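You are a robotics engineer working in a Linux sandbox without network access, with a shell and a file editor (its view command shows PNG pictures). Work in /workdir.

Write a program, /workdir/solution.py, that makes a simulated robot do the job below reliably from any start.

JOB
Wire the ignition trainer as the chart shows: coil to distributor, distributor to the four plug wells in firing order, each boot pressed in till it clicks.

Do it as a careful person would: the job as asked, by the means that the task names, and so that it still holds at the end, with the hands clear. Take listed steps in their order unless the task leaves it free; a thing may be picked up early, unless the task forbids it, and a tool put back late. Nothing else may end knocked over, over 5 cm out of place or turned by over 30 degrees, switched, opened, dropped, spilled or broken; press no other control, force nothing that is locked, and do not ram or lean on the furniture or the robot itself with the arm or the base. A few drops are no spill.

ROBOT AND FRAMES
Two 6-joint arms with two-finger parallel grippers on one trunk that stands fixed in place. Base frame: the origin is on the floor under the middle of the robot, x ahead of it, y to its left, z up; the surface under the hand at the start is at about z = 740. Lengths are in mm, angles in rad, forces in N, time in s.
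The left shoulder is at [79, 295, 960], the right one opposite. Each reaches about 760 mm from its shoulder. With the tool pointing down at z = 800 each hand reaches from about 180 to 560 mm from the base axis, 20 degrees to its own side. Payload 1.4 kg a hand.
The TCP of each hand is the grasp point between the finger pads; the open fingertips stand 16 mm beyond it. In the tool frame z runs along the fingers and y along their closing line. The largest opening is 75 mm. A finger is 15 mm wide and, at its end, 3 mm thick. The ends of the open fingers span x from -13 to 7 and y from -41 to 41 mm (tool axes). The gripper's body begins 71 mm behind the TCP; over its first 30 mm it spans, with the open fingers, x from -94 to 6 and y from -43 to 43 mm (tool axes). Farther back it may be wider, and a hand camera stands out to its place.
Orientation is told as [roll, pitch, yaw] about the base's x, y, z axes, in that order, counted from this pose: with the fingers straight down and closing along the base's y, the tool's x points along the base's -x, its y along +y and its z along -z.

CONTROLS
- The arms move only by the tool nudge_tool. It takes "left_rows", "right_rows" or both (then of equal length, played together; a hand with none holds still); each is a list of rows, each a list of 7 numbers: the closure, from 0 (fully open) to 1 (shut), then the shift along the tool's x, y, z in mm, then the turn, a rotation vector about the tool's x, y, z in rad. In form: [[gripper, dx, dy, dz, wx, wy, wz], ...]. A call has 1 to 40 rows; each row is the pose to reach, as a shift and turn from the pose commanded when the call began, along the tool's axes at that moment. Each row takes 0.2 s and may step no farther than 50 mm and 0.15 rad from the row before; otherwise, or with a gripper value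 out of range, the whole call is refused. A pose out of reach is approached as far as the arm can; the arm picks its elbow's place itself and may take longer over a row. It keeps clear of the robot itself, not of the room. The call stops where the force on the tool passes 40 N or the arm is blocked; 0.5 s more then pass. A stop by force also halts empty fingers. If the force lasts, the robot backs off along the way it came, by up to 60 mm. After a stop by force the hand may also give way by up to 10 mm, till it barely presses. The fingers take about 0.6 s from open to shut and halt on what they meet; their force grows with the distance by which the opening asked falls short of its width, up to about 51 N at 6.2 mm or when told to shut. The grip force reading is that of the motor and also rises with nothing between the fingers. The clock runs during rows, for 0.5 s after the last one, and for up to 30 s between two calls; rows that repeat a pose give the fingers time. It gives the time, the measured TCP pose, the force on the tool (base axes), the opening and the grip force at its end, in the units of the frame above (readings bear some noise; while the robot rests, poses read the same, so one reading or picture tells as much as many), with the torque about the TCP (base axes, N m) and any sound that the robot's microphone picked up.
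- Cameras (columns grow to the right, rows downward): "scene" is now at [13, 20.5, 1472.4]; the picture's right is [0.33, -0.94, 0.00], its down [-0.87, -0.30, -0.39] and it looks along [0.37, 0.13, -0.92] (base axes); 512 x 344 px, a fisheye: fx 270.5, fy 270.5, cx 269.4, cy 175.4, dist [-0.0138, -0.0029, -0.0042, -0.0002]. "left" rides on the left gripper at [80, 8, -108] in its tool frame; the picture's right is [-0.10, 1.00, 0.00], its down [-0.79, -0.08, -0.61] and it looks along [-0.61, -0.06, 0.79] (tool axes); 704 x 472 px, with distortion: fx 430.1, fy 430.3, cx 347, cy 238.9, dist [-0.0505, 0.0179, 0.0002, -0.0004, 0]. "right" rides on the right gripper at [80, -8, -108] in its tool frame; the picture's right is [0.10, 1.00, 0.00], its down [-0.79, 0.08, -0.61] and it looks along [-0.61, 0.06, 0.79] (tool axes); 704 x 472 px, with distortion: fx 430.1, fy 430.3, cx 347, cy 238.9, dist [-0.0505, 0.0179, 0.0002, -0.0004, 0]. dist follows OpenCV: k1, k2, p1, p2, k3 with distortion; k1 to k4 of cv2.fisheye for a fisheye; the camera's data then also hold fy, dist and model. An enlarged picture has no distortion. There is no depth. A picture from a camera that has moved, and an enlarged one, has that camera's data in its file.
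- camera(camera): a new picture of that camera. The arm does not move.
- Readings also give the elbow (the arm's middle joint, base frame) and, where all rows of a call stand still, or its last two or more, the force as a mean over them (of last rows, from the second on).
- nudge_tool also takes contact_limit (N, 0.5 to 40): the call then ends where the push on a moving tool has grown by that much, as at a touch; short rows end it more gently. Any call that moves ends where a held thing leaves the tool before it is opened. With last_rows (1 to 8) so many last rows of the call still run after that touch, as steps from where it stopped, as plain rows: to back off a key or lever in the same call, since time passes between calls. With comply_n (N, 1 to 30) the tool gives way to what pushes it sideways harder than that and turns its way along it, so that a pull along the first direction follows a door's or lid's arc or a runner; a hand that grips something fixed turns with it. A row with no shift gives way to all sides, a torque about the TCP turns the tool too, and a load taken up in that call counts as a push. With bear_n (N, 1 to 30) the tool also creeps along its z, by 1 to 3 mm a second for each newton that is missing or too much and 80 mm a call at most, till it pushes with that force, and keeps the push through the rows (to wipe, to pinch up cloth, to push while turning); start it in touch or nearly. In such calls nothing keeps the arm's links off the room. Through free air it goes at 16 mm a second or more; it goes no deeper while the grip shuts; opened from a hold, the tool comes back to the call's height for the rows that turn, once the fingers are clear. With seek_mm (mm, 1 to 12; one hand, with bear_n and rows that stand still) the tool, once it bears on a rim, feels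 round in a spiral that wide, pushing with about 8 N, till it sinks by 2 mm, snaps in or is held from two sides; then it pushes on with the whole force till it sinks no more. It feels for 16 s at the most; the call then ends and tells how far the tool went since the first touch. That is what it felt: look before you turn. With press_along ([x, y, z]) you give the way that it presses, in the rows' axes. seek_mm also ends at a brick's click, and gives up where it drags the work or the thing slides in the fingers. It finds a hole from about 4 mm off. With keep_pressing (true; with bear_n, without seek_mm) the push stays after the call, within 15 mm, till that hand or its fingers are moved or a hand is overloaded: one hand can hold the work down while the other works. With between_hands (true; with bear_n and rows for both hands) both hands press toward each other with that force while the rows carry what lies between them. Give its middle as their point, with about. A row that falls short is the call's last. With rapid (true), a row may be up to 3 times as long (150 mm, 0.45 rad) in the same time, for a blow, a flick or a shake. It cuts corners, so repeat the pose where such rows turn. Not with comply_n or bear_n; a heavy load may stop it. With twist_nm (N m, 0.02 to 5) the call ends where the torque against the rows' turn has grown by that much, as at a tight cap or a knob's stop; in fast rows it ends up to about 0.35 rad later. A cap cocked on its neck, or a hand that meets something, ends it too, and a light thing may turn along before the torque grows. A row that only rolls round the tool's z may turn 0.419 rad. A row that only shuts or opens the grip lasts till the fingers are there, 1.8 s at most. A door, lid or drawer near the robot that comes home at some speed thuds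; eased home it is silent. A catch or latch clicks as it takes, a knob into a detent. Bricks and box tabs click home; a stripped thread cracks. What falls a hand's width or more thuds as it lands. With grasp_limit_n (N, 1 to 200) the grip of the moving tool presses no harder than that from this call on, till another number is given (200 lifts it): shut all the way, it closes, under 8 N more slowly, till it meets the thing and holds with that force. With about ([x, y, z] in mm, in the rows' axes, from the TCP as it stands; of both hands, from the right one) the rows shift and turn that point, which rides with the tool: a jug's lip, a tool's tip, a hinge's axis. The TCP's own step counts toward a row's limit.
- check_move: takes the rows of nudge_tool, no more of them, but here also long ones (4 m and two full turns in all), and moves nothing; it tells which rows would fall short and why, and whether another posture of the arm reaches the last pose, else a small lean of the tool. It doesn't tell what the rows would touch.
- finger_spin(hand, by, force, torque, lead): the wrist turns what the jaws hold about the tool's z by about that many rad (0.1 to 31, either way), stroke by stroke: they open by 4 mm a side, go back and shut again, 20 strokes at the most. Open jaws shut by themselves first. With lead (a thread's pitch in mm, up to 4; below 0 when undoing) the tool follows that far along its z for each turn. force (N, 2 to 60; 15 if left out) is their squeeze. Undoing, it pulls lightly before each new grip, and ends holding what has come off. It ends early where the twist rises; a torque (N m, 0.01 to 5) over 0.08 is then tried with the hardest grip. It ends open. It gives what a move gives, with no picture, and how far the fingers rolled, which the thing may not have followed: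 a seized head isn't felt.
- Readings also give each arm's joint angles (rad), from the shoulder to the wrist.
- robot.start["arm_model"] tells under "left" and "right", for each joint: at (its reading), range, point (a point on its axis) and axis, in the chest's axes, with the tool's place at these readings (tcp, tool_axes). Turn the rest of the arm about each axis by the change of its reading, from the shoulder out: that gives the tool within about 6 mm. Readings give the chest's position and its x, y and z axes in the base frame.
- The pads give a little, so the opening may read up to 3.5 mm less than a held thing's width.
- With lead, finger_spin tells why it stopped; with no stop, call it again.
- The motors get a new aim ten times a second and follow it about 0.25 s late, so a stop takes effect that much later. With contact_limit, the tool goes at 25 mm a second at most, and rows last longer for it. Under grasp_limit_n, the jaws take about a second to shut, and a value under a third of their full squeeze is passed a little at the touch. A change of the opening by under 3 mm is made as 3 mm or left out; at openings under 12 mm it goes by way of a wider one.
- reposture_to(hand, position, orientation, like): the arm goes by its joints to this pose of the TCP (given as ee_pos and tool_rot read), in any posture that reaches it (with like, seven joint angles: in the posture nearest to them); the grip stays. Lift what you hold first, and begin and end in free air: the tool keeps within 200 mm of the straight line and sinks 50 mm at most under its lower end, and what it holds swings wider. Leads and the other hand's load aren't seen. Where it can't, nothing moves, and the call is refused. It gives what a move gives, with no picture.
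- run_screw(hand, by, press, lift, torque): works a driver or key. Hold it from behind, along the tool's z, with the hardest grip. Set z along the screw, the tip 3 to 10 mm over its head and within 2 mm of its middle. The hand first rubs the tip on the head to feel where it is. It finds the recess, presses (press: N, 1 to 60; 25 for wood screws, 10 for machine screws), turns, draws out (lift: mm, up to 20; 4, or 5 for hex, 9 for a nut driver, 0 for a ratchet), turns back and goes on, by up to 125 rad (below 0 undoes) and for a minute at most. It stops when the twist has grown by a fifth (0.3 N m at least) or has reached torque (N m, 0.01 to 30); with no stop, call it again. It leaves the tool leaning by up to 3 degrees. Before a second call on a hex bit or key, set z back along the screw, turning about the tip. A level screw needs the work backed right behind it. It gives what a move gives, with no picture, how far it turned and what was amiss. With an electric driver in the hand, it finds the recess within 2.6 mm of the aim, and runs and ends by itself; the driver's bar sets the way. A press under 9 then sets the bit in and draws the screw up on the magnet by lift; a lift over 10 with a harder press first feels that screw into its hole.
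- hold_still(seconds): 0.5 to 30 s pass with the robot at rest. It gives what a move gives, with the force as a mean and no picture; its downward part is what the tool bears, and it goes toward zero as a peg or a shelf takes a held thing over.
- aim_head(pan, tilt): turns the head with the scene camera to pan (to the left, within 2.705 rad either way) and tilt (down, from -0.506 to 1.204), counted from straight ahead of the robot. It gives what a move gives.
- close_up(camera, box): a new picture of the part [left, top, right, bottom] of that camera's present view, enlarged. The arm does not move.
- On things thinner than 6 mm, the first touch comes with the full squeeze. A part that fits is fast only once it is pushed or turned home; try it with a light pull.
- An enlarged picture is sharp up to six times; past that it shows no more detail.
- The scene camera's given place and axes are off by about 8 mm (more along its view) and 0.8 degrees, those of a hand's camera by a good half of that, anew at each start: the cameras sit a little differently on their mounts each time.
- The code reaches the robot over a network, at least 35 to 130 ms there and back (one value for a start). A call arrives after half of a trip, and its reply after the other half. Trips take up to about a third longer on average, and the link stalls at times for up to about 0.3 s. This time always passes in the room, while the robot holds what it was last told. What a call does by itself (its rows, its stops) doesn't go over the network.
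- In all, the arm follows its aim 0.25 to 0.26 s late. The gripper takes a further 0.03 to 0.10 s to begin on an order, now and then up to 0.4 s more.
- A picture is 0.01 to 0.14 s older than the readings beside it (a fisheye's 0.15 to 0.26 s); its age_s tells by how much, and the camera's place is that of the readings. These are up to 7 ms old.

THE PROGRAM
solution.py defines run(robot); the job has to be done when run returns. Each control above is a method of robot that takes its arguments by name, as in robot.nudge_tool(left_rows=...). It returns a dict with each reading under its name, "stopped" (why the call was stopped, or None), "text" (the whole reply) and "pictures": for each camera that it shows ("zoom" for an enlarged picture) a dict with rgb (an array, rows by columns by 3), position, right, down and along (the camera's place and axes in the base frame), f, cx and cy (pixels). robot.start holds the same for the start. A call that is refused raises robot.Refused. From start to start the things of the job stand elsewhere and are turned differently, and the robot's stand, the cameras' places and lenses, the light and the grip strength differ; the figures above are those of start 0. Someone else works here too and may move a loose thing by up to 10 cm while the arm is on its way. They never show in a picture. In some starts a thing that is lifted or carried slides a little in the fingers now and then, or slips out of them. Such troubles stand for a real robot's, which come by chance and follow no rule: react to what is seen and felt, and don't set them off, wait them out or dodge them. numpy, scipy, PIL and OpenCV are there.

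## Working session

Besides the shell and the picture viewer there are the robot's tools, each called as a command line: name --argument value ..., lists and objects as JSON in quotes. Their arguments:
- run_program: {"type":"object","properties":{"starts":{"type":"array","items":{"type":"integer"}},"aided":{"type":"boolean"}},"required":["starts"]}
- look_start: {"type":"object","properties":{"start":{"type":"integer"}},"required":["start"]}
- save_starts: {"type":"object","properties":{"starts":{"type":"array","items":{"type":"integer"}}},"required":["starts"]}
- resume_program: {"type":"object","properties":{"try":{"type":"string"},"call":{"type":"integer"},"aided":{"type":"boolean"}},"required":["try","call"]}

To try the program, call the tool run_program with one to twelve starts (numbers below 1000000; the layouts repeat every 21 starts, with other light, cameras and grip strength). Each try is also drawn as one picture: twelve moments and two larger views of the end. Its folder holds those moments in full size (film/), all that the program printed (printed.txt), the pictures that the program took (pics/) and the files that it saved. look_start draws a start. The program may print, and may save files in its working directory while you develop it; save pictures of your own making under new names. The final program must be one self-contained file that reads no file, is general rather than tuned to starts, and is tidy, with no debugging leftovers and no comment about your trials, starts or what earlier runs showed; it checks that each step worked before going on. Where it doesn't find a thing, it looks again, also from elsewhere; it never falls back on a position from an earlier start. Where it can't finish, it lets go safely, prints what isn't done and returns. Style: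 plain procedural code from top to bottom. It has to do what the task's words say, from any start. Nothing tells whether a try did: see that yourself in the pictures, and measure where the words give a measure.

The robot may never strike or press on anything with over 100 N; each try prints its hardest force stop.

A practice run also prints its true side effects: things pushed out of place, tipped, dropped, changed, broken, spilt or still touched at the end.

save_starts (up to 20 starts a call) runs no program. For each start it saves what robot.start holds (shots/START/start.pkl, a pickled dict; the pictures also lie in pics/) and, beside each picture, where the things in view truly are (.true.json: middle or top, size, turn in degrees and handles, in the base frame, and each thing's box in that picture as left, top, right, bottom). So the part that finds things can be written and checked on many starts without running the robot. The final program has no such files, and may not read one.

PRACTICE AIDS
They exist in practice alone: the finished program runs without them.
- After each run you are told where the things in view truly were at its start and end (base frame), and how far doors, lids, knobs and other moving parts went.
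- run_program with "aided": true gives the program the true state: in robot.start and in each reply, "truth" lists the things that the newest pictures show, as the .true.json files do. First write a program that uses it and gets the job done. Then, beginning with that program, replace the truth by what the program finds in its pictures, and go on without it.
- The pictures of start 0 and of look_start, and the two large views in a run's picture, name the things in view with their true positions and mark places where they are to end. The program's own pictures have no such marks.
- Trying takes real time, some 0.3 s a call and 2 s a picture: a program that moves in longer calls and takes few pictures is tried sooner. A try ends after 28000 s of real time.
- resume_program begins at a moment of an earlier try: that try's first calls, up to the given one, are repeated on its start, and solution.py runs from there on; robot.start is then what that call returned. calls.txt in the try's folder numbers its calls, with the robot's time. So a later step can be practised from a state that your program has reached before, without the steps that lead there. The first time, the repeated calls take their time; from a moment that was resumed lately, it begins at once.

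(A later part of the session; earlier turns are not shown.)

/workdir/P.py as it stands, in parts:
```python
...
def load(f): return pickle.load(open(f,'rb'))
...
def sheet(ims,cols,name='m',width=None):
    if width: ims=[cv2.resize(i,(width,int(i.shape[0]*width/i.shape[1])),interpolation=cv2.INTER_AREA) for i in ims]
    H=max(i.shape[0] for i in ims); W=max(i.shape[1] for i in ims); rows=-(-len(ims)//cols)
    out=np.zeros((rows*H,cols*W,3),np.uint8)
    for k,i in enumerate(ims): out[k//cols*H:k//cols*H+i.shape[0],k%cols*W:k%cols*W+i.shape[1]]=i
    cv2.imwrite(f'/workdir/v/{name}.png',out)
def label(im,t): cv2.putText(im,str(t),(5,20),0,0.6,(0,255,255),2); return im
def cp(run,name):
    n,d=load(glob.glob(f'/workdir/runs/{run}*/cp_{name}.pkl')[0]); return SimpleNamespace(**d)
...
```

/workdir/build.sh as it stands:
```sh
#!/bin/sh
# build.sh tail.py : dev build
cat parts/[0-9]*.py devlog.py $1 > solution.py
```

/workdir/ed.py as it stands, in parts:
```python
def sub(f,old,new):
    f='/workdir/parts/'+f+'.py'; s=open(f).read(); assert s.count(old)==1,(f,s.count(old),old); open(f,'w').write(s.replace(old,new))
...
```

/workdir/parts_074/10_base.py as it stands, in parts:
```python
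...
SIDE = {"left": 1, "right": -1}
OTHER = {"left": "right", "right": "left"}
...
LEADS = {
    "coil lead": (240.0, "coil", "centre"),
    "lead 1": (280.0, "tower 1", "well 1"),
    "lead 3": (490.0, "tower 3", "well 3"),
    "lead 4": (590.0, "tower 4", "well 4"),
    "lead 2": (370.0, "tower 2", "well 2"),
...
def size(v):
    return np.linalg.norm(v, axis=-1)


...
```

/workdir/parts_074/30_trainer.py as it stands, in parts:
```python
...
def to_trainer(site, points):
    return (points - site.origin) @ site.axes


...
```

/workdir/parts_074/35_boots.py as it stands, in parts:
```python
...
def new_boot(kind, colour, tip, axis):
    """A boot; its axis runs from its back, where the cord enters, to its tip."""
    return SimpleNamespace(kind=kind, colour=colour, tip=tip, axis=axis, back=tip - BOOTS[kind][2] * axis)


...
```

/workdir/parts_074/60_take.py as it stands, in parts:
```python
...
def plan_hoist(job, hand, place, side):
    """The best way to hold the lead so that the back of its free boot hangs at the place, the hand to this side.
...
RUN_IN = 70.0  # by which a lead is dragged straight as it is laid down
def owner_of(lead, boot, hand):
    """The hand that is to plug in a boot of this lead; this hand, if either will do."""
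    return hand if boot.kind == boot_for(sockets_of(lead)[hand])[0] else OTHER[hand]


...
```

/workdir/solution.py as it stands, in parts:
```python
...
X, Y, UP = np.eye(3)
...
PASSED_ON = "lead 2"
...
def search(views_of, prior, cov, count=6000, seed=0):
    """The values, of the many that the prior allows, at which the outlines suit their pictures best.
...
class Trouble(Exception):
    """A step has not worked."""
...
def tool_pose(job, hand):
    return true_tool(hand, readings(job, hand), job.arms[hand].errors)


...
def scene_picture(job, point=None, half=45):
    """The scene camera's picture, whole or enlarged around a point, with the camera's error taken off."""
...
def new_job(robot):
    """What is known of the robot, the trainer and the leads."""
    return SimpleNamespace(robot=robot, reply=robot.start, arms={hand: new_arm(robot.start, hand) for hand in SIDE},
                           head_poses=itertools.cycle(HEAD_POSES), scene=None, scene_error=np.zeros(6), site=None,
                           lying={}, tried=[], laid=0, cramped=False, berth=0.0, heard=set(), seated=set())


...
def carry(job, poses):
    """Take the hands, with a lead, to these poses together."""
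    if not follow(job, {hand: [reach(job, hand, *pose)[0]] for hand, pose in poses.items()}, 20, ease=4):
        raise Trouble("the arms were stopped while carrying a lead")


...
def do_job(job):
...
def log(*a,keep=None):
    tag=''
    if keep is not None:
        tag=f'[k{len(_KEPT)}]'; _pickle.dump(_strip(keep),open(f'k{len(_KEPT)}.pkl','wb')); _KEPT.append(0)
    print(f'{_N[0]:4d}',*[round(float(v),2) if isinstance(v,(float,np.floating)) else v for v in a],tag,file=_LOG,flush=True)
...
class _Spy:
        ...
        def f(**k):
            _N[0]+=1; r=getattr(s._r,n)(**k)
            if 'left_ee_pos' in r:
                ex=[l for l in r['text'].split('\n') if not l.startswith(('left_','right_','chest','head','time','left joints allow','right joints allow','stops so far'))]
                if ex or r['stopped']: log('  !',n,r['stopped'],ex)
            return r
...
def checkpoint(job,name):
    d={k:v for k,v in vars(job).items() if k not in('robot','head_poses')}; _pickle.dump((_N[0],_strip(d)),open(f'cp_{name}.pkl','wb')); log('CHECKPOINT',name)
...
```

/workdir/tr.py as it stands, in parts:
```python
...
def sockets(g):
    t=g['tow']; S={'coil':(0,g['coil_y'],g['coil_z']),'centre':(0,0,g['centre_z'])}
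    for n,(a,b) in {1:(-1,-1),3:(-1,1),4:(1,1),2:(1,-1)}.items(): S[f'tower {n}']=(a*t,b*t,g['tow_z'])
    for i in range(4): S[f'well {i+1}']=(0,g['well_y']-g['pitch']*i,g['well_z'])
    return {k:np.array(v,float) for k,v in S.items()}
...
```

```bash
cd /workdir && grep -B12 -A26 "FORCED" runs/076_start2005/log.txt | cut -c1-200; cat kv.py
```

```text
 308 option right long [ 239.15 -303.41  749.  ] -1.57 12.76 1.0 0.83 0.32 
 308 option left short [257.99 403.83 749.  ] 1.07 2.77 1.0 0.83 0.29 
 308 option left short [257.99 403.83 749.  ] 1.57 10.59 1.0 0.83 0.29 
 308 option left short [257.99 403.83 749.  ] -1.57 11.59 1.0 0.83 0.29 
 311 lying left 0.96 [-3.    2.51 -2.52] [0.03 1.   0.02] [0.03 1.   0.  ] [k92]
 313 at grip [ 1.14 -0.7  -3.84] [-0.  0.  0.] 
 314 opening 10.4 60.1 
 315 STEP lead 4 ['left'] 547.2 
 316 hoist 1.12 [ 359.1   142.8  1382.66] [-0. -0. -1.] [0.94 0.34 0.08] 0.21 
 316 haul 0.03 47.44 28.94 [ 38.11 101.16] 0.17 
 320 held left 0.78 [27.28  0.16 21.19] 57.61 0.04 0.43 10.4 [k93]
 320 grip left 3.88 2.33 
 320 FORCED True 
 321 TROUBLE the left hand holds its boot badly [k94]
 321 STEP lead 4 ['left'] 559.1 
 321 CHECKPOINT lay321 
 321 lay 1.08 [-195.  180.  754.] [-0. -1. -0.] [0. 1. 0.] [ 0.    0.54 -0.84] 
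 321 hoist 1.73 [ 383.89  -30.83 1335.52] [-0. -0. -1.] [0.99 0.07 0.15] 0.3 
 321 haul 0.0 431.74 66.34 [101.    66.34] 0.02 
 323 LAYPIC haul [ 383.75  -31.57 1333.53] [k95]
 323 haul 0.0 431.73 66.09 [66.09 67.05] 0.01 
 325 LAYPIC haul [ 383.67  -31.73 1281.32] [k96]
 325 haul 0.02 25.92 48.91 [66.95 73.83] 0.16 
 328 LAYPIC haul [304.22 358.44 782.09] [k97]
 330 LAYPIC before letting go [k98]
 333 LAYPIC let go [k99]
 333 STEP lead 4 [] 588.7 
 333 CHECKPOINT begin4333 
 339 survey ['l0.8:21.0', 'l0.9:40.4', 's0.9:21.0', 's0.8:40.3', 'l0.4:40.2'] {} [k100]
 339 option left long [ 353.08 -167.56  749.02] -1.3 26.49 0.37 0.86 0.0 
 339 option right long [ 353.08 -167.56  749.02] 1.17 17.38 0.37 0.86 0.0 
 339 option right long [ 353.08 -167.56  749.02] -1.57 20.38 0.37 0.86 0.0 
 339 option left short [314.56 396.6  749.02] 1.07 12.68 0.35 0.79 0.15 
 339 option left short [314.56 396.6  749.02] 1.57 20.48 0.35 0.79 0.15 
 339 option left short [314.56 396.6  749.02] -1.57 21.38 0.35 0.79 0.15 
 339 option left long [151.55 150.54 749.  ] 1.0 53.5 0.16 0.38 1.92 
 339 option right long [151.55 150.54 749.  ] 1.07 38.8 0.16 0.38 1.92 
 342 lying left 0.97 [-1.53  2.1  -2.97] [0.26 0.96 0.03] [0.26 0.97 0.  ] [k101]
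 345 at grip [-0.23 -1.41 -4.77] [0.   0.   0.01] 
from P import *
import sys
run=glob.glob(f'/workdir/runs/{sys.argv[1]}*')[0]; ims=[]
for k in sys.argv[2:]:
    o=load(f'{run}/k{k}.pkl'); o=o if isinstance(o,(list,tuple)) else [o]
    cams=[c for c in o if isinstance(c,dict)]; rest=[c for c in o if not isinstance(c,dict)]
    for c in cams:
        im=c['rgb'][...,::-1].copy()
        for b in rest:
            if isinstance(b,np.ndarray): overlay(c,b,1,(0,255,255),im)
            elif b is not None: overlay(c,boot_outline(b,c['position']),1,(0,255,0),im)
        ims.append(label(im,k))
n=len(ims); sheet(ims,min(n,3) if n!=4 else 2,width=600 if n>2 else 704)
```

```bash
cd /workdir && python kv.py 076_start2005 94 95 96 97 98 99
```

```text
(no output)
```

View /workdir/v/m.png

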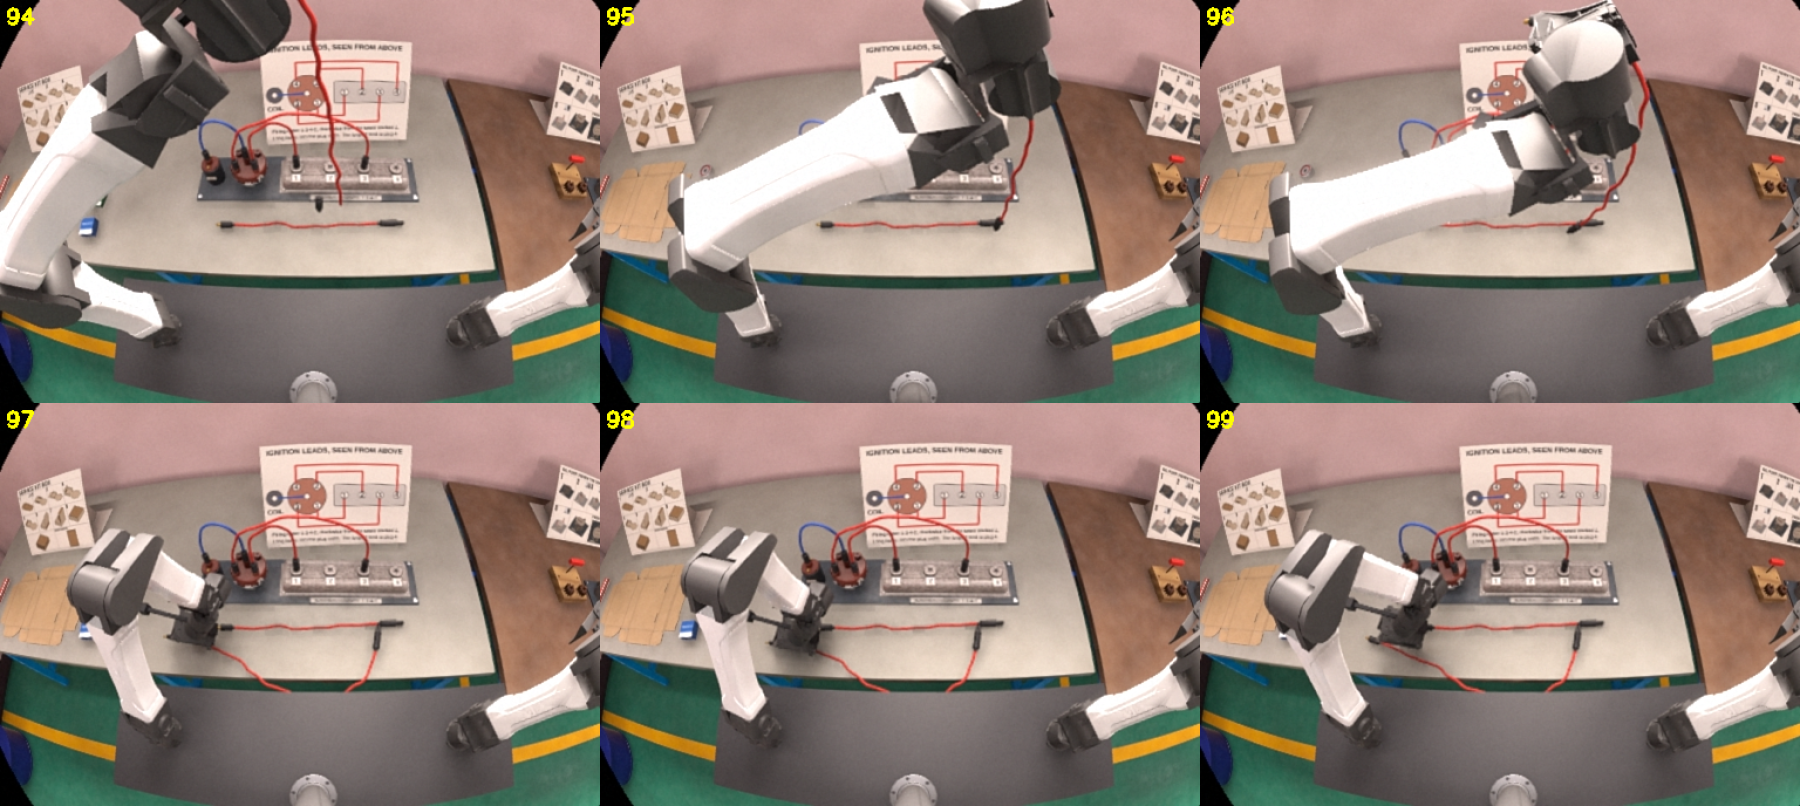

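```bash
cd /workdir && cat > b1.py <<'EOT'
from P import *
job=cp('076_start2005','lay321')
arm=job.arms['left']
print(job.site.origin, arm.held.tip, arm.held.axis)
for lead in LEADS:
    arm.lead=lead
    print(lead)
    for x in (300,340,380,420):
        row=[]
        for y in (-330,-290,-250,-210,-170,-130):
            c,p,R,ax=plan_hoist(job,'left',np.array([x,y,820.]),1)
            a=R@arm.held.axis
            row.append(f'{c:5.1f}/{np.arctan2(a[1],a[0]):.1f}')
        print('  ',x,*row)
EOT
python b1.py; grep -h " lay " runs/0[5-7]*/log.txt | wc -l; for f in runs/0[5-7]*/log.txt; do grep -B1 " lay " $f | grep STEP | awk -v f=$f '{print $3,$4,$5}'; done | sort | uniq -c
```

```text
[491.68 170.88   0.  ] [27.28  0.16 21.19] [0.84 0.04 0.54]
coil lead
   300   1.2/1.1   0.6/1.3   0.3/1.5   0.2/1.5   0.2/1.5   0.1/1.5
   340   2.1/1.3   0.9/1.3   0.3/1.5   0.2/1.5   0.2/1.5   0.1/1.5
   380   3.3/1.3   2.1/1.3   0.7/1.5   0.6/1.5   0.6/1.5   0.6/1.5
   420   4.1/1.1   3.2/1.3   2.1/1.5   1.4/1.7   1.0/1.7   1.0/1.7
lead 1
   300   1.3/1.1   1.1/1.3   0.6/1.3   0.4/1.5   0.3/1.5   0.2/1.5
   340   2.4/1.1   1.3/1.3   0.9/1.3   0.4/1.5   0.3/1.5   0.2/1.5
   380   2.7/1.1   2.2/1.3   1.6/1.5   0.6/1.5   0.5/1.5   0.4/1.5
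   420   3.5/1.1   2.4/1.1   1.9/1.3   1.6/1.5   1.3/1.7   1.0/1.7
lead 3
   300  24.3/0.9   2.9/0.9   1.7/0.9   1.5/1.1   1.3/1.1   1.1/1.1
   340  24.6/1.1  23.3/1.1   2.1/1.1   1.5/1.1   1.2/1.1   1.2/1.1
   380  25.1/1.1  23.9/1.1   2.8/0.9   1.4/1.1   1.2/1.1   1.1/1.3
   420  25.8/1.1  24.4/1.3  23.1/1.3   1.9/1.3   1.3/1.1   0.8/1.3
lead 4
   300  26.7/0.9  25.4/0.9  24.2/0.9   3.3/0.7   1.9/0.9   1.7/0.9
   340  27.1/0.9  25.9/0.9  24.7/0.9  23.4/1.1   2.3/1.1   1.4/1.1
   380  27.6/0.9  26.4/1.1  25.1/1.1  23.9/1.1   3.5/0.7   1.9/1.1
   420  28.1/1.1  26.8/1.1  25.6/1.3  24.6/1.1  23.5/1.1   2.5/1.1
lead 2
   300   1.7/0.9   1.3/1.1   1.1/1.1   0.7/1.3   0.6/1.3   0.6/1.3
   340   2.0/1.1   1.2/1.1   1.1/1.1   0.7/1.3   0.6/1.3   0.6/1.3
   380  22.6/1.1   1.3/1.1   1.2/1.1   0.8/1.3   0.7/1.3   0.5/1.5
   420  23.3/1.1   1.9/1.3   1.2/1.1   0.8/1.3   0.7/1.3   0.5/1.5
50
      3 coil lead ['right']
     16 lead 1 ['left']
      2 lead 1 ['right']
      4 lead 2 ['left']
      1 lead 2 ['right']
     11 lead 3 ['left']
      9 lead 3 ['right']
      1 lead 4 ['left']
```

```bash
cd /workdir && grep -h "Setback" runs/0[5-7]*/printed.txt | grep -v "no end of" | sort | uniq -c | sort -rn; cat ed.py; python - <<'EOT'
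from ed import sub
sub('60_take','''    costs = (0.15 * size(outside).max(1) + np.abs(lines[:, 12, 1]) / 300 + np.abs(x + 150) * length / 25000
             + 0.03 * np.clip(-390 - s * lines[:, -1, 1], 0, 999))
''','''    costs = 0.15 * size(outside).max(1) + np.abs(lines[:, 12, 1]) / 300 + np.abs(x + 150) * length / 25000
    # Where the way is too short to drag it straight, the lead bellies out and has to keep off the table's edge.
    lacking = np.clip(length + RUN_IN - reach_across(lead, hand == owner) - s * backs[:, 1], 0, 999)
    costs += lacking * (0.03 - 0.0004 * (x - x.max()))
''')
sub('60_take','''def plan_laying(job, hand, held, lead):''','''def reach_across(lead, own_end):
    """How far past the robot's middle a hand can let down the free end of a lead that it holds up."""
    return np.interp(LEADS[lead][0], (330, 590), (330, 160)) if own_end else 330


def plan_laying(job, hand, held, lead):''')
sub('60_take','''    s = SIDE[owner_of(lead, held, hand)]
    _, p, R, way = plan_laying(job, hand, held, lead)
    x, y = (p + R @ held.back + (LEADS[lead][0] + RUN_IN) * way)[:2]
''','''    s = SIDE[owner_of(lead, held, hand)]
    _, p, R, way = plan_laying(job, hand, held, lead)
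    x, y = (p + R @ held.back + (LEADS[lead][0] + RUN_IN) * way)[:2]
    beyond = min(-s * y, reach_across(lead, s == SIDE[hand]))
''')
sub('60_take','''[(x, s * (max(s * y, -330) + nearer), 820) for nearer in (0, 30, 90, 160, 240)]''','''[(x, s * (nearer - beyond), 820) for nearer in (0, 30, 90, 160, 240)]''')
EOT
cat > b2.py <<'EOT'
from P import *
job=cp('076_start2005','lay321')
arm=job.arms['left']; o=job.site.origin.copy(); lying=dict(job.lying)
for x0,y0 in ((495,171),(445,121),(545,23),(495,23),(545,223),(445,223)):
    job.site.origin=np.array([x0,y0,0.])
    job.lying={k:SimpleNamespace(places=v.places+job.site.origin-o) for k,v in lying.items()}
    for hand in SIDE:
      for lead in ('lead 4','lead 3'):
        for kind in ('short','long'):
            h=arm.held; held=new_boot(kind,'red',h.tip+(9*h.axis if kind=='long' else 0),h.axis)
            job.arms[OTHER[hand]].held=None
            c,p,R,way=plan_laying(job,hand,held,lead) if hand=='left' else (None,)*4
            if c is None: continue
            b=p+R@held.back
            print((x0,y0),hand,lead,kind,round(c,1),to_trainer(job.site,b)[:2],b[:2],way[:2],(R@held.axis)[:2])
EOT
python b2.py
```

```text
     56 Setback: the left hand has missed a boot.
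     16 Setback: the left arm was stopped on its way.
     14 Setback: a boot has slipped out of the right hand.
     12 Setback: a boot has slipped out of the left hand.
     10 Setback: a pose is out of the right arm's reach.
      9 Setback: the right hand has missed a boot.
      8 Setback: the left hand holds its boot badly.
      8 Setback: a hanging boot does not come to rest.
      6 Setback: a boot does not go into coil.
      4 Setback: the left hand has to take its boot anew.
      3 Setback: the right hand has to take its boot anew.
      3 Setback: the right hand has taken its boot badly.
      2 Setback: the right hand holds its boot badly.
      2 Setback: a hanging boot was lost from view.
      1 Setback: the left hand has taken its boot badly.
      1 Setback: a boot does not go into tower 2.
def sub(f,old,new):
    f='/workdir/parts/'+f+'.py'; s=open(f).read(); assert s.count(old)==1,(f,s.count(old),old); open(f,'w').write(s.replace(old,new))
def between(f,a,b,new):
    f='/workdir/parts/'+f+'.py'; s=open(f).read(); i=s.index(a); j=s.index(b,i+1) if b else len(s); open(f,'w').write(s[:i]+new+s[j:])
(495, 171) left lead 4 short 2.6 [-105.  300.] [391.13 471.39] [-0. -1.] [0. 1.]
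(495, 171) left lead 4 long 12.4 [-150. -420.] [ 343.42 -248.43] [-0.06  1.  ] [-0.68 -0.74]Traceback (most recent call last):
  File "/workdir/b2.py", line 12, in <module>
    c,p,R,way=plan_laying(job,hand,held,lead) if hand=='left' else (None,)*4
              ~~~~~~~~~~~^^^^^^^^^^^^^^^^^^^^
  File "/workdir/parts/60_take.py", line 287, in plan_laying
    weight = 12 if other == order[0] else 4 if order.index(other) < order.index(lead) else 1.5
                                                                    ~~~~~~~~~~~^^^^^^
ValueError: 'lead 3' is not in list
```

```bash
cd /workdir && sed -i "s/^arm=job.arms\['left'\]; o=/job.seated-={'tower 3','well 3'}; arm=job.arms['left']; o=/" b2.py && python b2.py
```

```text
(495, 171) left lead 4 short 2.6 [-105.  300.] [391.13 471.39] [-0. -1.] [0. 1.]
(495, 171) left lead 4 long 12.4 [-150. -420.] [ 343.42 -248.43] [-0.06  1.  ] [-0.68 -0.74]
(495, 171) left lead 3 short 1.1 [-195.  180.] [300.68 351.73] [-0. -1.] [0. 1.]
(495, 171) left lead 3 long 8.4 [-150. -420.] [ 343.42 -248.43] [-0.06  1.  ] [-0.68 -0.74]Traceback (most recent call last):
  File "/workdir/b2.py", line 10, in <module>
    h=arm.held; held=new_boot(kind,'red',h.tip+(9*h.axis if kind=='long' else 0),h.axis)
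                                         ^^^^^
AttributeError: 'NoneType' object has no attribute 'tip'
```

```bash
cd /workdir && sed -i "s/for hand in SIDE:/for hand in ('left',):/" b2.py && python - <<'EOT'
from ed import sub
sub('60_take','np.abs(x + 150) * length / 25000','np.abs(x + 145) * length / 25000')
EOT
python b2.py; sed -n 132,156p parts/80_job.py
```

```text
(495, 171) left lead 4 short 2.5 [-105.  300.] [391.13 471.39] [-0. -1.] [0. 1.]
(495, 171) left lead 4 long 12.6 [-150. -420.] [ 343.42 -248.43] [-0.06  1.  ] [-0.68 -0.74]
(495, 171) left lead 3 short 1.2 [-195.  180.] [300.68 351.73] [-0. -1.] [0. 1.]
(495, 171) left lead 3 long 8.5 [-150. -420.] [ 343.42 -248.43] [-0.06  1.  ] [-0.68 -0.74]
(445, 121) left lead 4 short 3.8 [-105.  300.] [341.13 421.39] [-0. -1.] [0. 1.]
(445, 121) left lead 4 long 11.9 [-150. -390.] [ 293.53 -268.43] [0. 1.] [-0.72 -0.69]
(445, 121) left lead 3 short 1.2 [-195.  240.] [250.9  361.73] [-0. -1.] [0. 1.]
(445, 121) left lead 3 long 8.5 [-150. -360.] [ 293.65 -238.43] [0. 1.] [-0.72 -0.69]
(545, 23) left lead 4 short 6.6 [-105.  300.] [441.13 323.39] [-0. -1.] [0. 1.]
(545, 23) left lead 4 long 27.0 [-135. -270.] [ 408.98 -246.49] [0.12 0.99] [-0.5  -0.87]
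(545, 23) left lead 3 short 1.5 [-105.  300.] [441.13 323.39] [-0. -1.] [0. 1.]
(545, 23) left lead 3 long 10.3 [-165. -240.] [ 379.1  -216.38] [-0.06  1.  ] [-0.68 -0.74]
(495, 23) left lead 4 short 6.6 [-105.  300.] [391.13 323.39] [-0. -1.] [0. 1.]
(495, 23) left lead 4 long 20.0 [-165. -300.] [ 328.87 -276.38] [-0.06  1.  ] [-0.68 -0.74]
(495, 23) left lead 3 short 1.5 [-105.  300.] [391.13 323.39] [-0. -1.] [0. 1.]
(495, 23) left lead 3 long 8.5 [-150. -270.] [ 343.98 -246.43] [-0.06  1.  ] [-0.68 -0.74]
(545, 223) left lead 4 short 1.9 [-105.  270.] [441.02 493.39] [-0. -1.] [0. 1.]
(545, 223) left lead 4 long 15.2 [-150. -420.] [ 393.42 -196.43] [-0.06  1.  ] [-0.68 -0.74]
(545, 223) left lead 3 short 1.1 [-195.  120.] [350.45 343.73] [-0. -1.] [0. 1.]
(545, 223) left lead 3 long 10.2 [-150. -420.] [ 393.42 -196.43] [-0.06  1.  ] [-0.68 -0.74]
(445, 223) left lead 4 short 2.5 [-105.  270.] [341.02 493.39] [-0. -1.] [0. 1.]
(445, 223) left lead 4 long 12.2 [-150. -510.] [ 293.08 -286.43] [0. 1.] [-0.72 -0.69]
(445, 223) left lead 3 short 1.1 [-195.  120.] [250.45 343.73] [-0. -1.] [0. 1.]
(445, 223) left lead 3 long 7.9 [-165. -420.] [ 278.42 -196.38] [0. 1.] [-0.72 -0.69]
    let_go(job, "left")
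    park(job, "left")


def wire(job, sockets):
    """Bring the held ends before their sockets, plug in the first of them and let go of it."""
    poses = {hand: ready_pose(job, hand, socket) for hand, socket in sockets.items()}
    carry(job, poses)
    hand, socket = next(iter(sockets.items()))
    if job.arms[hand].failures > 1 or not well_held(job, hand):
        carry(job, {holder: (p - 40 * X - 50 * UP, R) for holder, (p, R) in poses.items()})
        let_go(job, hand)
        raise Trouble(f"the {hand} hand has to take its boot anew")
    checkpoint(job, "front" + socket.replace(" ", ""))
    plug(job, hand, socket)
    job.laid = 0
    log(keep=scene_picture(job, mouth_of(job, "well 1") + 60 * UP, 110))
    let_go(job, hand, 40, 23)
    withdraw(job, hand)


def unplug(job, lead, socket):
    """Take a seated boot out again, to lift the lead whose other end has been lost."""
    hand = "left" if socket == LEADS[lead][1] and lead != PASSED_ON else "right"
    (kind, colour), way = boot_for(socket), way_into(job, socket)
```

```bash
cd /workdir && grep -c "take its boot anew" runs/0[5-7]*/printed.txt | grep -v ":0"; for f in $(grep -l "take its boot anew" runs/0[5-7]*/log.txt); do echo == $f; grep -B6 -A1 "take its boot anew" $f | cut -c1-160; done; echo; grep -c "slipped" runs/0[5-7]*/printed.txt | grep -v ":0"
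```

```text
runs/057_start101/printed.txt:1
runs/061_start1001/printed.txt:1
runs/062_start1001/printed.txt:1
runs/063_start1001/printed.txt:1
runs/068_start1013/printed.txt:1
runs/074_start5046/printed.txt:1
runs/075_start2010/printed.txt:1
== runs/057_start101/log.txt
 428 opening 10.3 50.8 
 430 held left 0.95 [34.14 -0.29 16.61] 66.75 -0.01 0.34 10.3 [k106]
 430 grip left 1.94 7.16 
 430 STEP lead 3 ['left', 'right'] 811.1 
 433 held right 0.93 [41.5  -0.27 18.99] 75.02 -0.01 -0.0 16.5 [k107]
 433 grip right 7.88 3.96 
 436 TROUBLE the right hand has to take its boot anew [k108]
 436 STEP lead 3 ['left'] 823.5 
== runs/063_start1001/log.txt
 333   coil down [ 2.18 -0.45 -2.73] tilt [-3.7 -0.8] wind [ 4  9 -8 -4 -7  1] droop [ 3  0 -7 -8 -8  2] 526 
 334   coil F20 [ 3.5   1.02 -3.35] tilt [0.9 0.1] wind [  9  21  -5 -16   5  -1] droop [ 3  0 -7 -8 -8  2] 532 
 335   coil F26 [ 4.93  0.36 -3.16] tilt [ 0.8 -0.1] wind [  6  19   4 -26   5  -1] droop [ 3  0 -7 -8 -8  2] 538 
 336 pulled 4 [ 4.38 -1.93 15.99] 
 337 TROUBLE a boot does not go into coil [k92]
 339 STEP coil lead ['left'] 543.4 
 344 TROUBLE the left hand has to take its boot anew [k93]
 344 STEP coil lead [] 552.6 
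== runs/068_start1013/log.txt
 199 back [-1.04 -1.39 -1.96] [-1.8, -0.7, -0.8] 
 200 back [-0.32 -1.14  0.37] [-0.8, 0.4, -0.4] 
 201 back [ 0.43 -0.58  0.68] [-0.4, -0.5, 0.6] 
 201 STEP lead 1 ['left'] 372.4 
 204 held left 0.77 [25.29  1.32 30.17] 71.01 0.03 0.32 9.7 [k57]
 204 grip left 21.46 -3.24 
 207 TROUBLE the left hand has to take its boot anew [k58]
 207 STEP lead 1 [] 379.0 
== runs/074_start5046/log.txt
 493 at grip [ 0.83 -2.42 -3.28] [ 0.01  0.   -0.  ] 
 494 opening 5.7 54.3 
 494 STEP lead 2 ['left', 'right'] 900.2 
 497 held right 0.82 [36.9  -1.13 35.48] 66.7 -0.04 0.35 9.9 [k140]
 497 grip right 19.59 1.22 
 500   ! nudge_tool None ["right hand out of reach, approached as far as the arm can: row 4 (row 4: the arm would meet the robot's body; short by 17.0 mm and 0.
 502 TROUBLE the right hand has to take its boot anew [k141]
 502 STEP lead 2 ['left'] 913.1 

runs/057_start100/printed.txt:5
runs/057_start101/printed.txt:5
runs/057_start102/printed.txt:5
runs/057_start103/printed.txt:5
runs/060_start226/printed.txt:1
runs/061_start1006/printed.txt:4
runs/075_start2000/printed.txt:1
```

```bash
cd /workdir && python - <<'EOT'
from ed import sub
sub('80_job','''    hand, socket = next(iter(sockets.items()))
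    if job.arms[hand].failures > 1 or not well_held(job, hand):
        carry(job, {holder: (p - 40 * X - 50 * UP, R) for holder, (p, R) in poses.items()})
        let_go(job, hand)
        raise Trouble(f"the {hand} hand has to take its boot anew")
''','''    for hand, socket in sockets.items():
        by_cord = (hand, socket) == ("left", LEADS[PASSED_ON][1])
        if not by_cord and (job.arms[hand].failures > 1 or not well_held(job, hand)):
            carry(job, {holder: (p - 40 * X - 50 * UP, R) for holder, (p, R) in poses.items()})
            let_go(job, hand)
            raise Trouble(f"the {hand} hand has to take its boot anew")
    hand, socket = next(iter(sockets.items()))
''')
EOT
cat > lay.py <<'EOT'
_haul,_let_go,_lay=haul,let_go,lay_down
_IN=[False]
def haul(job,hand,p,R,pace):
    _haul(job,hand,p,R,pace)
    if _IN[0]: log('LAYPIC haul',tool_pose(job,hand)[0],keep=scene_picture(job))
def let_go(job,hand,*a):
    import sys
    _let_go(job,hand,*a)
    if _IN[0]: log('LAYPIC let go',keep=scene_picture(job))
def lay_down(job,hand):
    checkpoint(job,'lay'+str(_N[0]))
    _IN[0]=True
    try: _lay(job,hand)
    finally: _IN[0]=False
_well=well_held; _ONCE=set()
def well_held(job,hand):
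    import sys,os,re
    r=_well(job,hand); f=sys._getframe(1); lead=job.arms[hand].lead
    k=int(re.search(r'start(\d+)',os.getcwd()).group(1))
    if f.f_code.co_name=='take_other_end' and lead in('lead 4','lead 3') and lead not in _ONCE and f.f_locals['holder']==hand:
        _ONCE.add(lead); log('FORCED',r); return False
    if f.f_code.co_name=='wire' and hand=='left' and lead==['coil lead','lead 1','lead 3','lead 4'][k%4] and 'w' not in _ONCE:
        _ONCE.add('w'); log('FORCED wire',r); return False
    return r
PATIENCE=50
def main(robot):
    do_job(new_job(_Spy(robot)))
EOT
./build.sh lay.py; python -m py_compile solution.py
```

```text
(no output)
```

run_program --starts '[2002,2005,2009,2011,2012,2015]'

```text
start 2002: the program ran to its end; ended at 1268 s after 692 calls; force stops 0; side effects: none; picture: runs/077_start2002/film.png
truly, at the start (base frame, mm): blue coil lead middle [377.0, 31.0, 745.0]; short boot middle [377.0, 179.0, 749.0], turned 1.0 degrees; short boot middle [378.0, -116.0, 749.0], turned 180.0 degrees; shortest red lead middle [407.0, -361.0, 745.0]; short boot middle [389.0, -194.0, 749.0], turned 10.0 degrees; long boot middle [425.0, -538.0, 749.0], turned -174.0 degrees; short red lead middle [356.0, -83.0, 747.0]; short boot middle [347.0, 128.0, 749.0], turned -3.0 degrees; long boot middle [414.0, -296.0, 754.0], turned -26.0 degrees; long red lead middle [301.0, -123.0, 747.0]; short boot middle [310.0, 149.0, 749.0], turned 176.0 degrees; long boot middle [332.0, -401.0, 749.0], turned 12.0 degrees; longest red lead middle [292.0, -161.0, 746.0]; short boot middle [274.0, 160.0, 749.0], turned -179.0 degrees; long boot middle [342.0, -489.0, 749.0], turned 14.0 degrees
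truly, at the end (base frame, mm): blue coil lead middle [508.0, 75.0, 934.0]; short boot middle [495.0, 127.0, 851.0], turned -51.0 degrees; short boot middle [496.0, 23.0, 857.0], turned -150.0 degrees; shortest red lead middle [497.0, -47.0, 922.0]; short boot middle [470.0, -1.0, 843.0], turned -48.0 degrees; long boot middle [495.0, -103.0, 812.0], turned -92.0 degrees; short red lead middle [497.0, -100.0, 938.0]; short boot middle [520.0, -2.0, 843.0], turned 3.0 degrees; long boot middle [495.0, -191.0, 812.0], turned -137.0 degrees; long red lead middle [484.0, -121.0, 953.0]; short boot middle [470.0, 47.0, 843.0], turned 158.0 degrees; long boot middle [495.0, -279.0, 812.0], turned 114.0 degrees; longest red lead middle [512.0, -157.0, 963.0]; long boot middle [495.0, -367.0, 812.0], turned 88.0 degrees; thermostat carton middle [325.0, 535.0, 754.0], turned -84.0 degrees; brown kit box left front ear middle [295.0, 699.0, 741.0], turned to -0.0 degrees (shut 90.0, open 0.0)
truly, parts that move: brown kit box left front ear turns from 90 (shut) to 0 (open) degrees: -0 at the start, -0 to -0 on the way, -0 at the end; brown kit box inner wall turns from 90 (shut) to 0 (open) degrees: -0 at the start, -0 to -0 on the way, -0 at the end; brown kit box wall top turns from 90 (shut) to 0 (open) degrees: -0 at the start, -0 to -0 on the way, -0 at the end; brown kit box front wall turns from 90 (shut) to 0 (open) degrees: -0 at the start, -0 to -0 on the way, -0 at the end; brown kit box right front ear turns from 90 (shut) to 0 (open) degrees: -0 at the start, -0 to -0 on the way, -0 at the end; brown kit box left side turns from 90 (shut) to 0 (open) degrees: 0 at the start, 0 to 0 on the way, 0 at the end
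Setback: the left hand holds its boot badly.
Setback: the left hand has to take its boot anew.
Setback: the right hand holds its boot badly.
All five leads are plugged in.

start 2005: the program ran to its end; ended at 1065 s after 616 calls; force stops 1, the hardest at 40 N; side effects: none; picture: runs/077_start2005/film.png
truly, at the start (base frame, mm): blue coil lead middle [399.0, 235.0, 745.0]; short boot middle [402.0, 382.0, 749.0], turned 0.0 degrees; short boot middle [397.0, 87.0, 749.0], turned 179.0 degrees; shortest red lead middle [390.0, -176.0, 745.0]; short boot middle [384.0, -9.0, 749.0], turned 4.0 degrees; long boot middle [398.0, -354.0, 749.0], turned -178.0 degrees; short red lead middle [354.0, 22.0, 745.0]; short boot middle [350.0, 234.0, 749.0], turned 7.0 degrees; long boot middle [357.0, -201.0, 749.0], turned 154.0 degrees; long red lead middle [304.0, 16.0, 744.0]; short boot middle [296.0, 288.0, 749.0], turned 3.0 degrees; long boot middle [312.0, -267.0, 749.0], turned -179.0 degrees; longest red lead middle [253.0, 62.0, 744.0]; short boot middle [260.0, 384.0, 749.0], turned 99.0 degrees; long boot middle [246.0, -271.0, 749.0], turned -1.0 degrees
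truly, at the end (base frame, mm): blue coil lead middle [506.0, 230.0, 934.0]; short boot middle [495.0, 278.0, 851.0], turned -38.0 degrees; short boot middle [496.0, 173.0, 857.0], turned -151.0 degrees; shortest red lead middle [499.0, 105.0, 921.0]; short boot middle [470.0, 149.0, 843.0], turned 4.0 degrees; long boot middle [495.0, 47.0, 812.0], turned -129.0 degrees; short red lead middle [499.0, 51.0, 939.0]; short boot middle [520.0, 148.0, 843.0], turned 4.0 degrees; long boot middle [495.0, -41.0, 812.0], turned -143.0 degrees; long red lead middle [489.0, 31.0, 953.0]; short boot middle [470.0, 198.0, 843.0], turned -31.0 degrees; long boot middle [495.0, -129.0, 812.0], turned 125.0 degrees; longest red lead middle [488.0, -3.0, 963.0]; long boot middle [495.0, -217.0, 812.0], turned -155.0 degrees; thermostat carton middle [325.0, 685.0, 754.0], turned -84.0 degrees; oil seal carton middle [425.0, 682.0, 749.0], turned -95.0 degrees
truly, parts that move: brown kit box left front ear turns from 90 (shut) to 0 (open) degrees: -0 at the start, -0 to -0 on the way, -0 at the end; brown kit box inner wall turns from 90 (shut) to 0 (open) degrees: -0 at the start, -0 to -0 on the way, -0 at the end; brown kit box right front ear turns from 90 (shut) to 0 (open) degrees: -0 at the start, -0 to -0 on the way, -0 at the end
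Setback: the left hand has to take its boot anew.
Setback: the left hand holds its boot badly.
Setback: the left hand holds its boot badly.
All five leads are plugged in.

start 2009: the program ran to its end; ended at 1238 s after 723 calls; force stops 0; side effects: none; picture: runs/077_start2009/film.png
truly, at the start (base frame, mm): blue coil lead middle [442.0, 176.0, 745.0]; short boot middle [462.0, 322.0, 749.0], turned -7.0 degrees; short boot middle [422.0, 30.0, 749.0], turned 172.0 degrees; shortest red lead middle [405.0, -302.0, 747.0]; short boot middle [416.0, -135.0, 749.0], turned -5.0 degrees; long boot middle [385.0, -480.0, 749.0], turned 176.0 degrees; short red lead middle [360.0, -109.0, 750.0]; short boot middle [388.0, 99.0, 749.0], turned -2.0 degrees; long boot middle [274.0, -311.0, 749.0], turned 152.0 degrees; long red lead middle [365.0, 35.0, 744.0]; short boot middle [372.0, 308.0, 749.0], turned 0.0 degrees; long boot middle [358.0, -248.0, 749.0], turned 178.0 degrees; longest red lead middle [321.0, -118.0, 744.0]; short boot middle [300.0, 203.0, 749.0], turned 173.0 degrees; long boot middle [343.0, -451.0, 749.0], turned 4.0 degrees
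truly, at the end (base frame, mm): blue coil lead middle [553.0, 128.0, 934.0]; short boot middle [546.0, 73.0, 857.0], turned 48.0 degrees; short boot middle [545.0, 178.0, 851.0], turned 126.0 degrees; shortest red lead middle [543.0, 2.0, 923.0]; short boot middle [520.0, 49.0, 843.0], turned 67.0 degrees; long boot middle [545.0, -53.0, 812.0], turned 156.0 degrees; short red lead middle [546.0, -53.0, 938.0]; short boot middle [570.0, 48.0, 843.0], turned 18.0 degrees; long boot middle [545.0, -141.0, 812.0], turned -148.0 degrees; long red lead middle [543.0, -70.0, 953.0]; short boot middle [520.0, 98.0, 843.0], turned -46.0 degrees; long boot middle [545.0, -228.0, 812.0], turned 142.0 degrees; longest red lead middle [534.0, -109.0, 963.0]; long boot middle [545.0, -316.0, 812.0], turned 69.0 degrees; thermostat carton middle [375.0, 585.0, 754.0], turned -84.0 degrees; brown kit box left front ear middle [345.0, 749.0, 741.0], turned to -0.0 degrees (shut 90.0, open 0.0)
truly, parts that move: brown kit box left side turns from 90 (shut) to 0 (open) degrees: 0 at the start, 0 to 0 on the way, 0 at the end; brown kit box left front ear turns from 90 (shut) to 0 (open) degrees: -0 at the start, -0 to -0 on the way, -0 at the end; brown kit box inner wall turns from 90 (shut) to 0 (open) degrees: -0 at the start, -0 to -0 on the way, -0 at the end
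Setback: the left hand has to take its boot anew.
Setback: the left hand holds its boot badly.
Setback: the right hand holds its boot badly.
Setback: the right hand has taken its boot badly.
Setback: the left hand has to take its boot anew.
All five leads are plugged in.

start 2011: the program ran to its end; ended at 1080 s after 636 calls; force stops 0; side effects: none; picture: runs/077_start2011/film.png
truly, at the start (base frame, mm): blue coil lead middle [322.0, 243.0, 745.0]; short boot middle [312.0, 390.0, 749.0], turned 4.0 degrees; short boot middle [332.0, 96.0, 749.0], turned -176.0 degrees; shortest red lead middle [323.0, -194.0, 745.0]; short boot middle [330.0, -27.0, 749.0], turned -1.0 degrees; long boot middle [317.0, -372.0, 749.0], turned 178.0 degrees; short red lead middle [306.0, -3.0, 745.0]; short boot middle [308.0, 210.0, 749.0], turned 7.0 degrees; long boot middle [304.0, -226.0, 749.0], turned 4.0 degrees; long red lead middle [250.0, -95.0, 744.0]; short boot middle [246.0, 177.0, 749.0], turned 3.0 degrees; long boot middle [254.0, -378.0, 749.0], turned -180.0 degrees; longest red lead middle [204.0, -35.0, 744.0]; short boot middle [199.0, 288.0, 749.0], turned 101.0 degrees; long boot middle [208.0, -368.0, 749.0], turned 1.0 degrees
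truly, at the end (base frame, mm): blue coil lead middle [457.0, 178.0, 934.0]; short boot middle [445.0, 228.0, 851.0], turned -46.0 degrees; short boot middle [446.0, 123.0, 857.0], turned -147.0 degrees; shortest red lead middle [448.0, 55.0, 922.0]; short boot middle [420.0, 99.0, 843.0], turned 3.0 degrees; long boot middle [446.0, -3.0, 812.0], turned -128.0 degrees; short red lead middle [448.0, 1.0, 938.0]; short boot middle [470.0, 98.0, 843.0], turned 18.0 degrees; long boot middle [445.0, -91.0, 812.0], turned -150.0 degrees; long red lead middle [438.0, -19.0, 954.0]; short boot middle [420.0, 148.0, 843.0], turned -38.0 degrees; long boot middle [445.0, -179.0, 812.0], turned 128.0 degrees; longest red lead middle [435.0, -52.0, 961.0]; long boot middle [445.0, -267.0, 812.0], turned -140.0 degrees; thermostat carton middle [275.0, 635.0, 754.0], turned -84.0 degrees; oil seal carton middle [375.0, 632.0, 749.0], turned -95.0 degrees
truly, parts that move: brown kit box left front ear turns from 90 (shut) to 0 (open) degrees: -0 at the start, -0 to -0 on the way, -0 at the end
Setback: the left hand holds its boot badly.
Setback: the right hand holds its boot badly.
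The right arm stays as it is: it found no way there; nothing moved
Setback: the arms were stopped while carrying a lead.
All five leads are plugged in.

start 2012: the program ran to its end; ended at 1121 s after 647 calls; force stops 0; side effects: none; picture: runs/077_start2012/film.png
truly, at the start (base frame, mm): blue coil lead middle [322.0, 277.0, 745.0]; short boot middle [308.0, 424.0, 749.0], turned 3.0 degrees; short boot middle [343.0, 131.0, 749.0], turned -169.0 degrees; shortest red lead middle [338.0, -180.0, 745.0]; short boot middle [323.0, -13.0, 749.0], turned 7.0 degrees; long boot middle [356.0, -357.0, 749.0], turned -174.0 degrees; short red lead middle [301.0, 5.0, 746.0]; short boot middle [284.0, 217.0, 753.0], turned -180.0 degrees; long boot middle [308.0, -218.0, 749.0], turned 0.0 degrees; long red lead middle [265.0, 94.0, 746.0]; short boot middle [268.0, 366.0, 749.0], turned 2.0 degrees; long boot middle [246.0, -188.0, 750.0], turned -142.0 degrees; longest red lead middle [244.0, -6.0, 744.0]; short boot middle [207.0, 314.0, 749.0], turned 5.0 degrees; long boot middle [288.0, -336.0, 749.0], turned 8.0 degrees
truly, at the end (base frame, mm): blue coil lead middle [456.0, 227.0, 934.0]; short boot middle [445.0, 277.0, 851.0], turned 7.0 degrees; short boot middle [446.0, 173.0, 857.0], turned -162.0 degrees; shortest red lead middle [448.0, 104.0, 922.0]; short boot middle [420.0, 149.0, 843.0], turned -18.0 degrees; long boot middle [445.0, 47.0, 812.0], turned -116.0 degrees; short red lead middle [449.0, 51.0, 938.0]; short boot middle [470.0, 148.0, 843.0], turned 17.0 degrees; long boot middle [445.0, -41.0, 812.0], turned -149.0 degrees; long red lead middle [436.0, 31.0, 953.0]; short boot middle [420.0, 198.0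, 843.0], turned -38.0 degrees; long boot middle [445.0, -129.0, 812.0], turned 125.0 degrees; longest red lead middle [437.0, -7.0, 960.0]; long boot middle [445.0, -217.0, 812.0], turned 75.0 degrees; thermostat carton middle [275.0, 685.0, 754.0], turned -84.0 degrees; oil seal carton middle [375.0, 682.0, 749.0], turned -95.0 degrees
truly, parts that move: brown kit box inner wall turns from 90 (shut) to 0 (open) degrees: -0 at the start, -0 to -0 on the way, -0 at the end; brown kit box left front ear turns from 90 (shut) to 0 (open) degrees: -0 at the start, -0 to -0 on the way, -0 at the end; brown kit box front wall turns from 90 (shut) to 0 (open) degrees: -0 at the start, -0 to -0 on the way, -0 at the end
Setback: the left hand has to take its boot anew.
Setback: the left hand holds its boot badly.
Setback: the right hand holds its boot badly.
All five leads are plugged in.

start 2015: the program ran to its end; ended at 1072 s after 633 calls; force stops 0; side effects: none; picture: runs/077_start2015/film.png
truly, at the start (base frame, mm): blue coil lead middle [363.0, 262.0, 745.0]; short boot middle [383.0, 408.0, 749.0], turned -7.0 degrees; short boot middle [343.0, 116.0, 749.0], turned 172.0 degrees; shortest red lead middle [338.0, -262.0, 745.0]; short boot middle [327.0, -95.0, 749.0], turned -3.0 degrees; long boot middle [386.0, -431.0, 749.0], turned -157.0 degrees; short red lead middle [297.0, -25.0, 745.0]; short boot middle [297.0, 188.0, 749.0], turned 179.0 degrees; long boot middle [298.0, -248.0, 749.0], turned -1.0 degrees; long red lead middle [272.0, -44.0, 746.0]; short boot middle [221.0, 222.0, 750.0], turned -54.0 degrees; long boot middle [286.0, -326.0, 749.0], turned -180.0 degrees; longest red lead middle [245.0,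 34.0, 744.0]; short boot middle [301.0, 351.0, 749.0], turned 168.0 degrees; long boot middle [227.0, -296.0, 749.0], turned -177.0 degrees; wiring chart middle [682.0, -144.0, 873.0], turned -102.0 degrees
truly, at the end (base frame, mm): blue coil lead middle [455.0, 182.0, 935.0]; short boot middle [445.0, 227.0, 851.0], turned -28.0 degrees; short boot middle [446.0, 123.0, 858.0], turned -172.0 degrees; shortest red lead middle [443.0, 52.0, 923.0]; short boot middle [420.0, 99.0, 843.0], turned 19.0 degrees; long boot middle [445.0, -3.0, 812.0], turned -145.0 degrees; short red lead middle [446.0, -3.0, 938.0]; short boot middle [469.0, 98.0, 843.0], turned 9.0 degrees; long boot middle [445.0, -91.0, 812.0], turned -145.0 degrees; long red lead middle [445.0, -20.0, 953.0]; short boot middle [420.0, 148.0, 843.0], turned -28.0 degrees; long boot middle [445.0, -179.0, 812.0], turned 137.0 degrees; longest red lead middle [439.0, -59.0, 963.0]; long boot middle [445.0, -267.0, 812.0], turned 87.0 degrees; thermostat carton middle [275.0, 635.0, 754.0], turned -84.0 degrees; oil seal carton middle [375.0, 632.0, 749.0], turned -95.0 degrees
truly, parts that move: brown kit box inner wall turns from 90 (shut) to 0 (open) degrees: -0 at the start, -0 to -0 on the way, -0 at the end; brown kit box left front ear turns from 90 (shut) to 0 (open) degrees: -0 at the start, -0 to -0 on the way, -0 at the end
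Setback: the left hand holds its boot badly.
Setback: the left hand holds its boot badly.
Setback: the left hand has to take its boot anew.
All five leads are plugged in.
```

```bash
cd /workdir && cat > b3.py <<'EOT'
from P import *
import re,sys
ims=[]
for d in sorted(glob.glob(f'runs/{sys.argv[1]}_start*')):
    lead=None
    for l in open(d+'/log.txt'):
        if 'STEP' in l: lead=l.split('STEP')[1].split(']')[0]
        if ' lay ' in l: lay=l
        if 'LAYPIC let go' in l:
            k=re.search(r'\[k(\d+)\]',l).group(1); c=load(f'{d}/k{k}.pkl')
            im=cv2.resize(c['rgb'][70:270,40:480,::-1],None,fx=1.1,fy=1.1); ims.append(label(im.copy(),d[-4:]+lead)); print(d,lead,lay.strip()[:90])
sheet(ims,3)
EOT
python b3.py 077; grep -B8 -A6 "stopped while carrying" runs/077_start2011/log.txt | cut -c1-330
```

```text
runs/077_start2002  lead 1 ['left' 123 lay 0.38 [-120.  210.  754.] [-0.04 -1.   -0.  ] [ 0.04  1.   -0.  ] [-0. -0. -1.]
runs/077_start2002  lead 3 ['left', 'right' 261 lay 3.09 [-150. -510.  754.] [ 0.04  1.   -0.  ] [-0.04 -1.    0.  ] [-0. -0. -1.]
runs/077_start2002  lead 3 ['left' 278 lay 0.88 [-150.  300.  754.] [-0.04 -1.   -0.  ] [0.04 1.   0.  ] [ 0.02  0.49 -0.87]
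runs/077_start2002  lead 4 ['left' 429 lay 0.08 [-150.  210.  754.] [-0.04 -1.   -0.  ] [0.04 1.   0.  ] [ 0.  0. -1.]
runs/077_start2002  lead 4 ['right' 459 lay 1.59 [-150. -510.  754.] [ 0.04  1.   -0.  ] [-0.04 -1.    0.  ] [-0.02 -0.48 -0.8
runs/077_start2005  lead 3 ['left' 269 lay 1.24 [-180.  180.  754.] [-0. -1. -0.] [ 0.  1. -0.] [ 0.    0.47 -0.88]
runs/077_start2005  lead 4 ['left' 394 lay 2.53 [-105.  300.  754.] [-0. -1. -0.] [ 0.  1. -0.] [ 0.    0.52 -0.85]
runs/077_start2009  lead 3 ['left' 266 lay 0.4 [-120.  150.  754.] [-0.06 -1.   -0.  ] [ 0.06  1.   -0.  ] [-0. -0. -1.]
runs/077_start2009  lead 3 ['left' 295 lay 1.31 [-150.  300.  754.] [-0.06 -1.   -0.  ] [ 0.06  1.   -0.  ] [ 0.03  0.48 -0.8
runs/077_start2009  lead 4 ['right' 428 lay 4.66 [-120. -510.  754.] [ 0.  1. -0.] [-0. -1.  0.] [-0.   -0.54 -0.84]
runs/077_start2011  lead 3 ['left' 235 lay 1.02 [-180.  240.  754.] [-0.01 -1.   -0.  ] [0.01 1.   0.  ] [ 0.    0.48 -0.88]
runs/077_start2011  lead 4 ['right' 394 lay 5.05 [-105. -510.  754.] [ 0.01  1.   -0.  ] [-0.01 -1.    0.  ] [-0.   -0.41 -0.9
runs/077_start2012  lead 3 ['right' 259 lay 0.41 [-120. -390.  754.] [-0.  1. -0.] [ 0. -1.  0.] [ 0. -0. -1.]
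runs/077_start2012  lead 3 ['left' 288 lay 1.79 [-150.  180.  754.] [-0.06 -1.   -0.  ] [0.06 1.   0.  ] [ 0.03  0.48 -0.88]
runs/077_start2012  lead 4 ['right' 420 lay 7.62 [-105. -510.  754.] [-0.  1. -0.] [ 0. -1. -0.] [ 0.   -0.5  -0.86]
runs/077_start2015  lead 3 ['left' 238 lay 1.12 [-105.  240.  754.] [-0. -1. -0.] [0. 1. 0.] [ 0.    0.49 -0.87]
runs/077_start2015  lead 4 ['left' 362 lay 3.73 [-105.  300.  754.] [-0. -1. -0.] [ 0.  1. -0.] [ 0.    0.5  -0.87]
 451 grip left 9.87 1.29 
 451 STEP lead 4 ['left', 'right'] 804.7 
 454 held right 0.78 [30.59  0.24 32.48] 54.62 -0.01 0.35 10.4 [k130]
 454 grip right 10.75 -1.48 
 456 held left 0.73 [28.94  0.28 21.82] 66.03 0.0 0.35 10.4 [k131]
 456 grip left 8.94 1.68 
 456 FORCED wire True 
 457   ! nudge_tool None ["right hand out of reach, approached as far as the arm can: row 5 (row 5: the arm would meet the robot's body; short by 17.0 mm and 0.0 rad)"] 
 460 TROUBLE the arms were stopped while carrying a lead [k132]
 460 STEP lead 4 ['left', 'right'] 816.5 
 463 held right 0.79 [30.7   0.32 32.12] 54.18 -0.0 0.35 10.4 [k133]
 463 grip right 9.96 -1.14 
 465 held left 0.85 [29.01  0.26 21.65] 66.21 0.0 0.35 10.4 [k134]
 465 grip left 8.86 1.7 
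 465 CHECKPOINT frontwell4 
```

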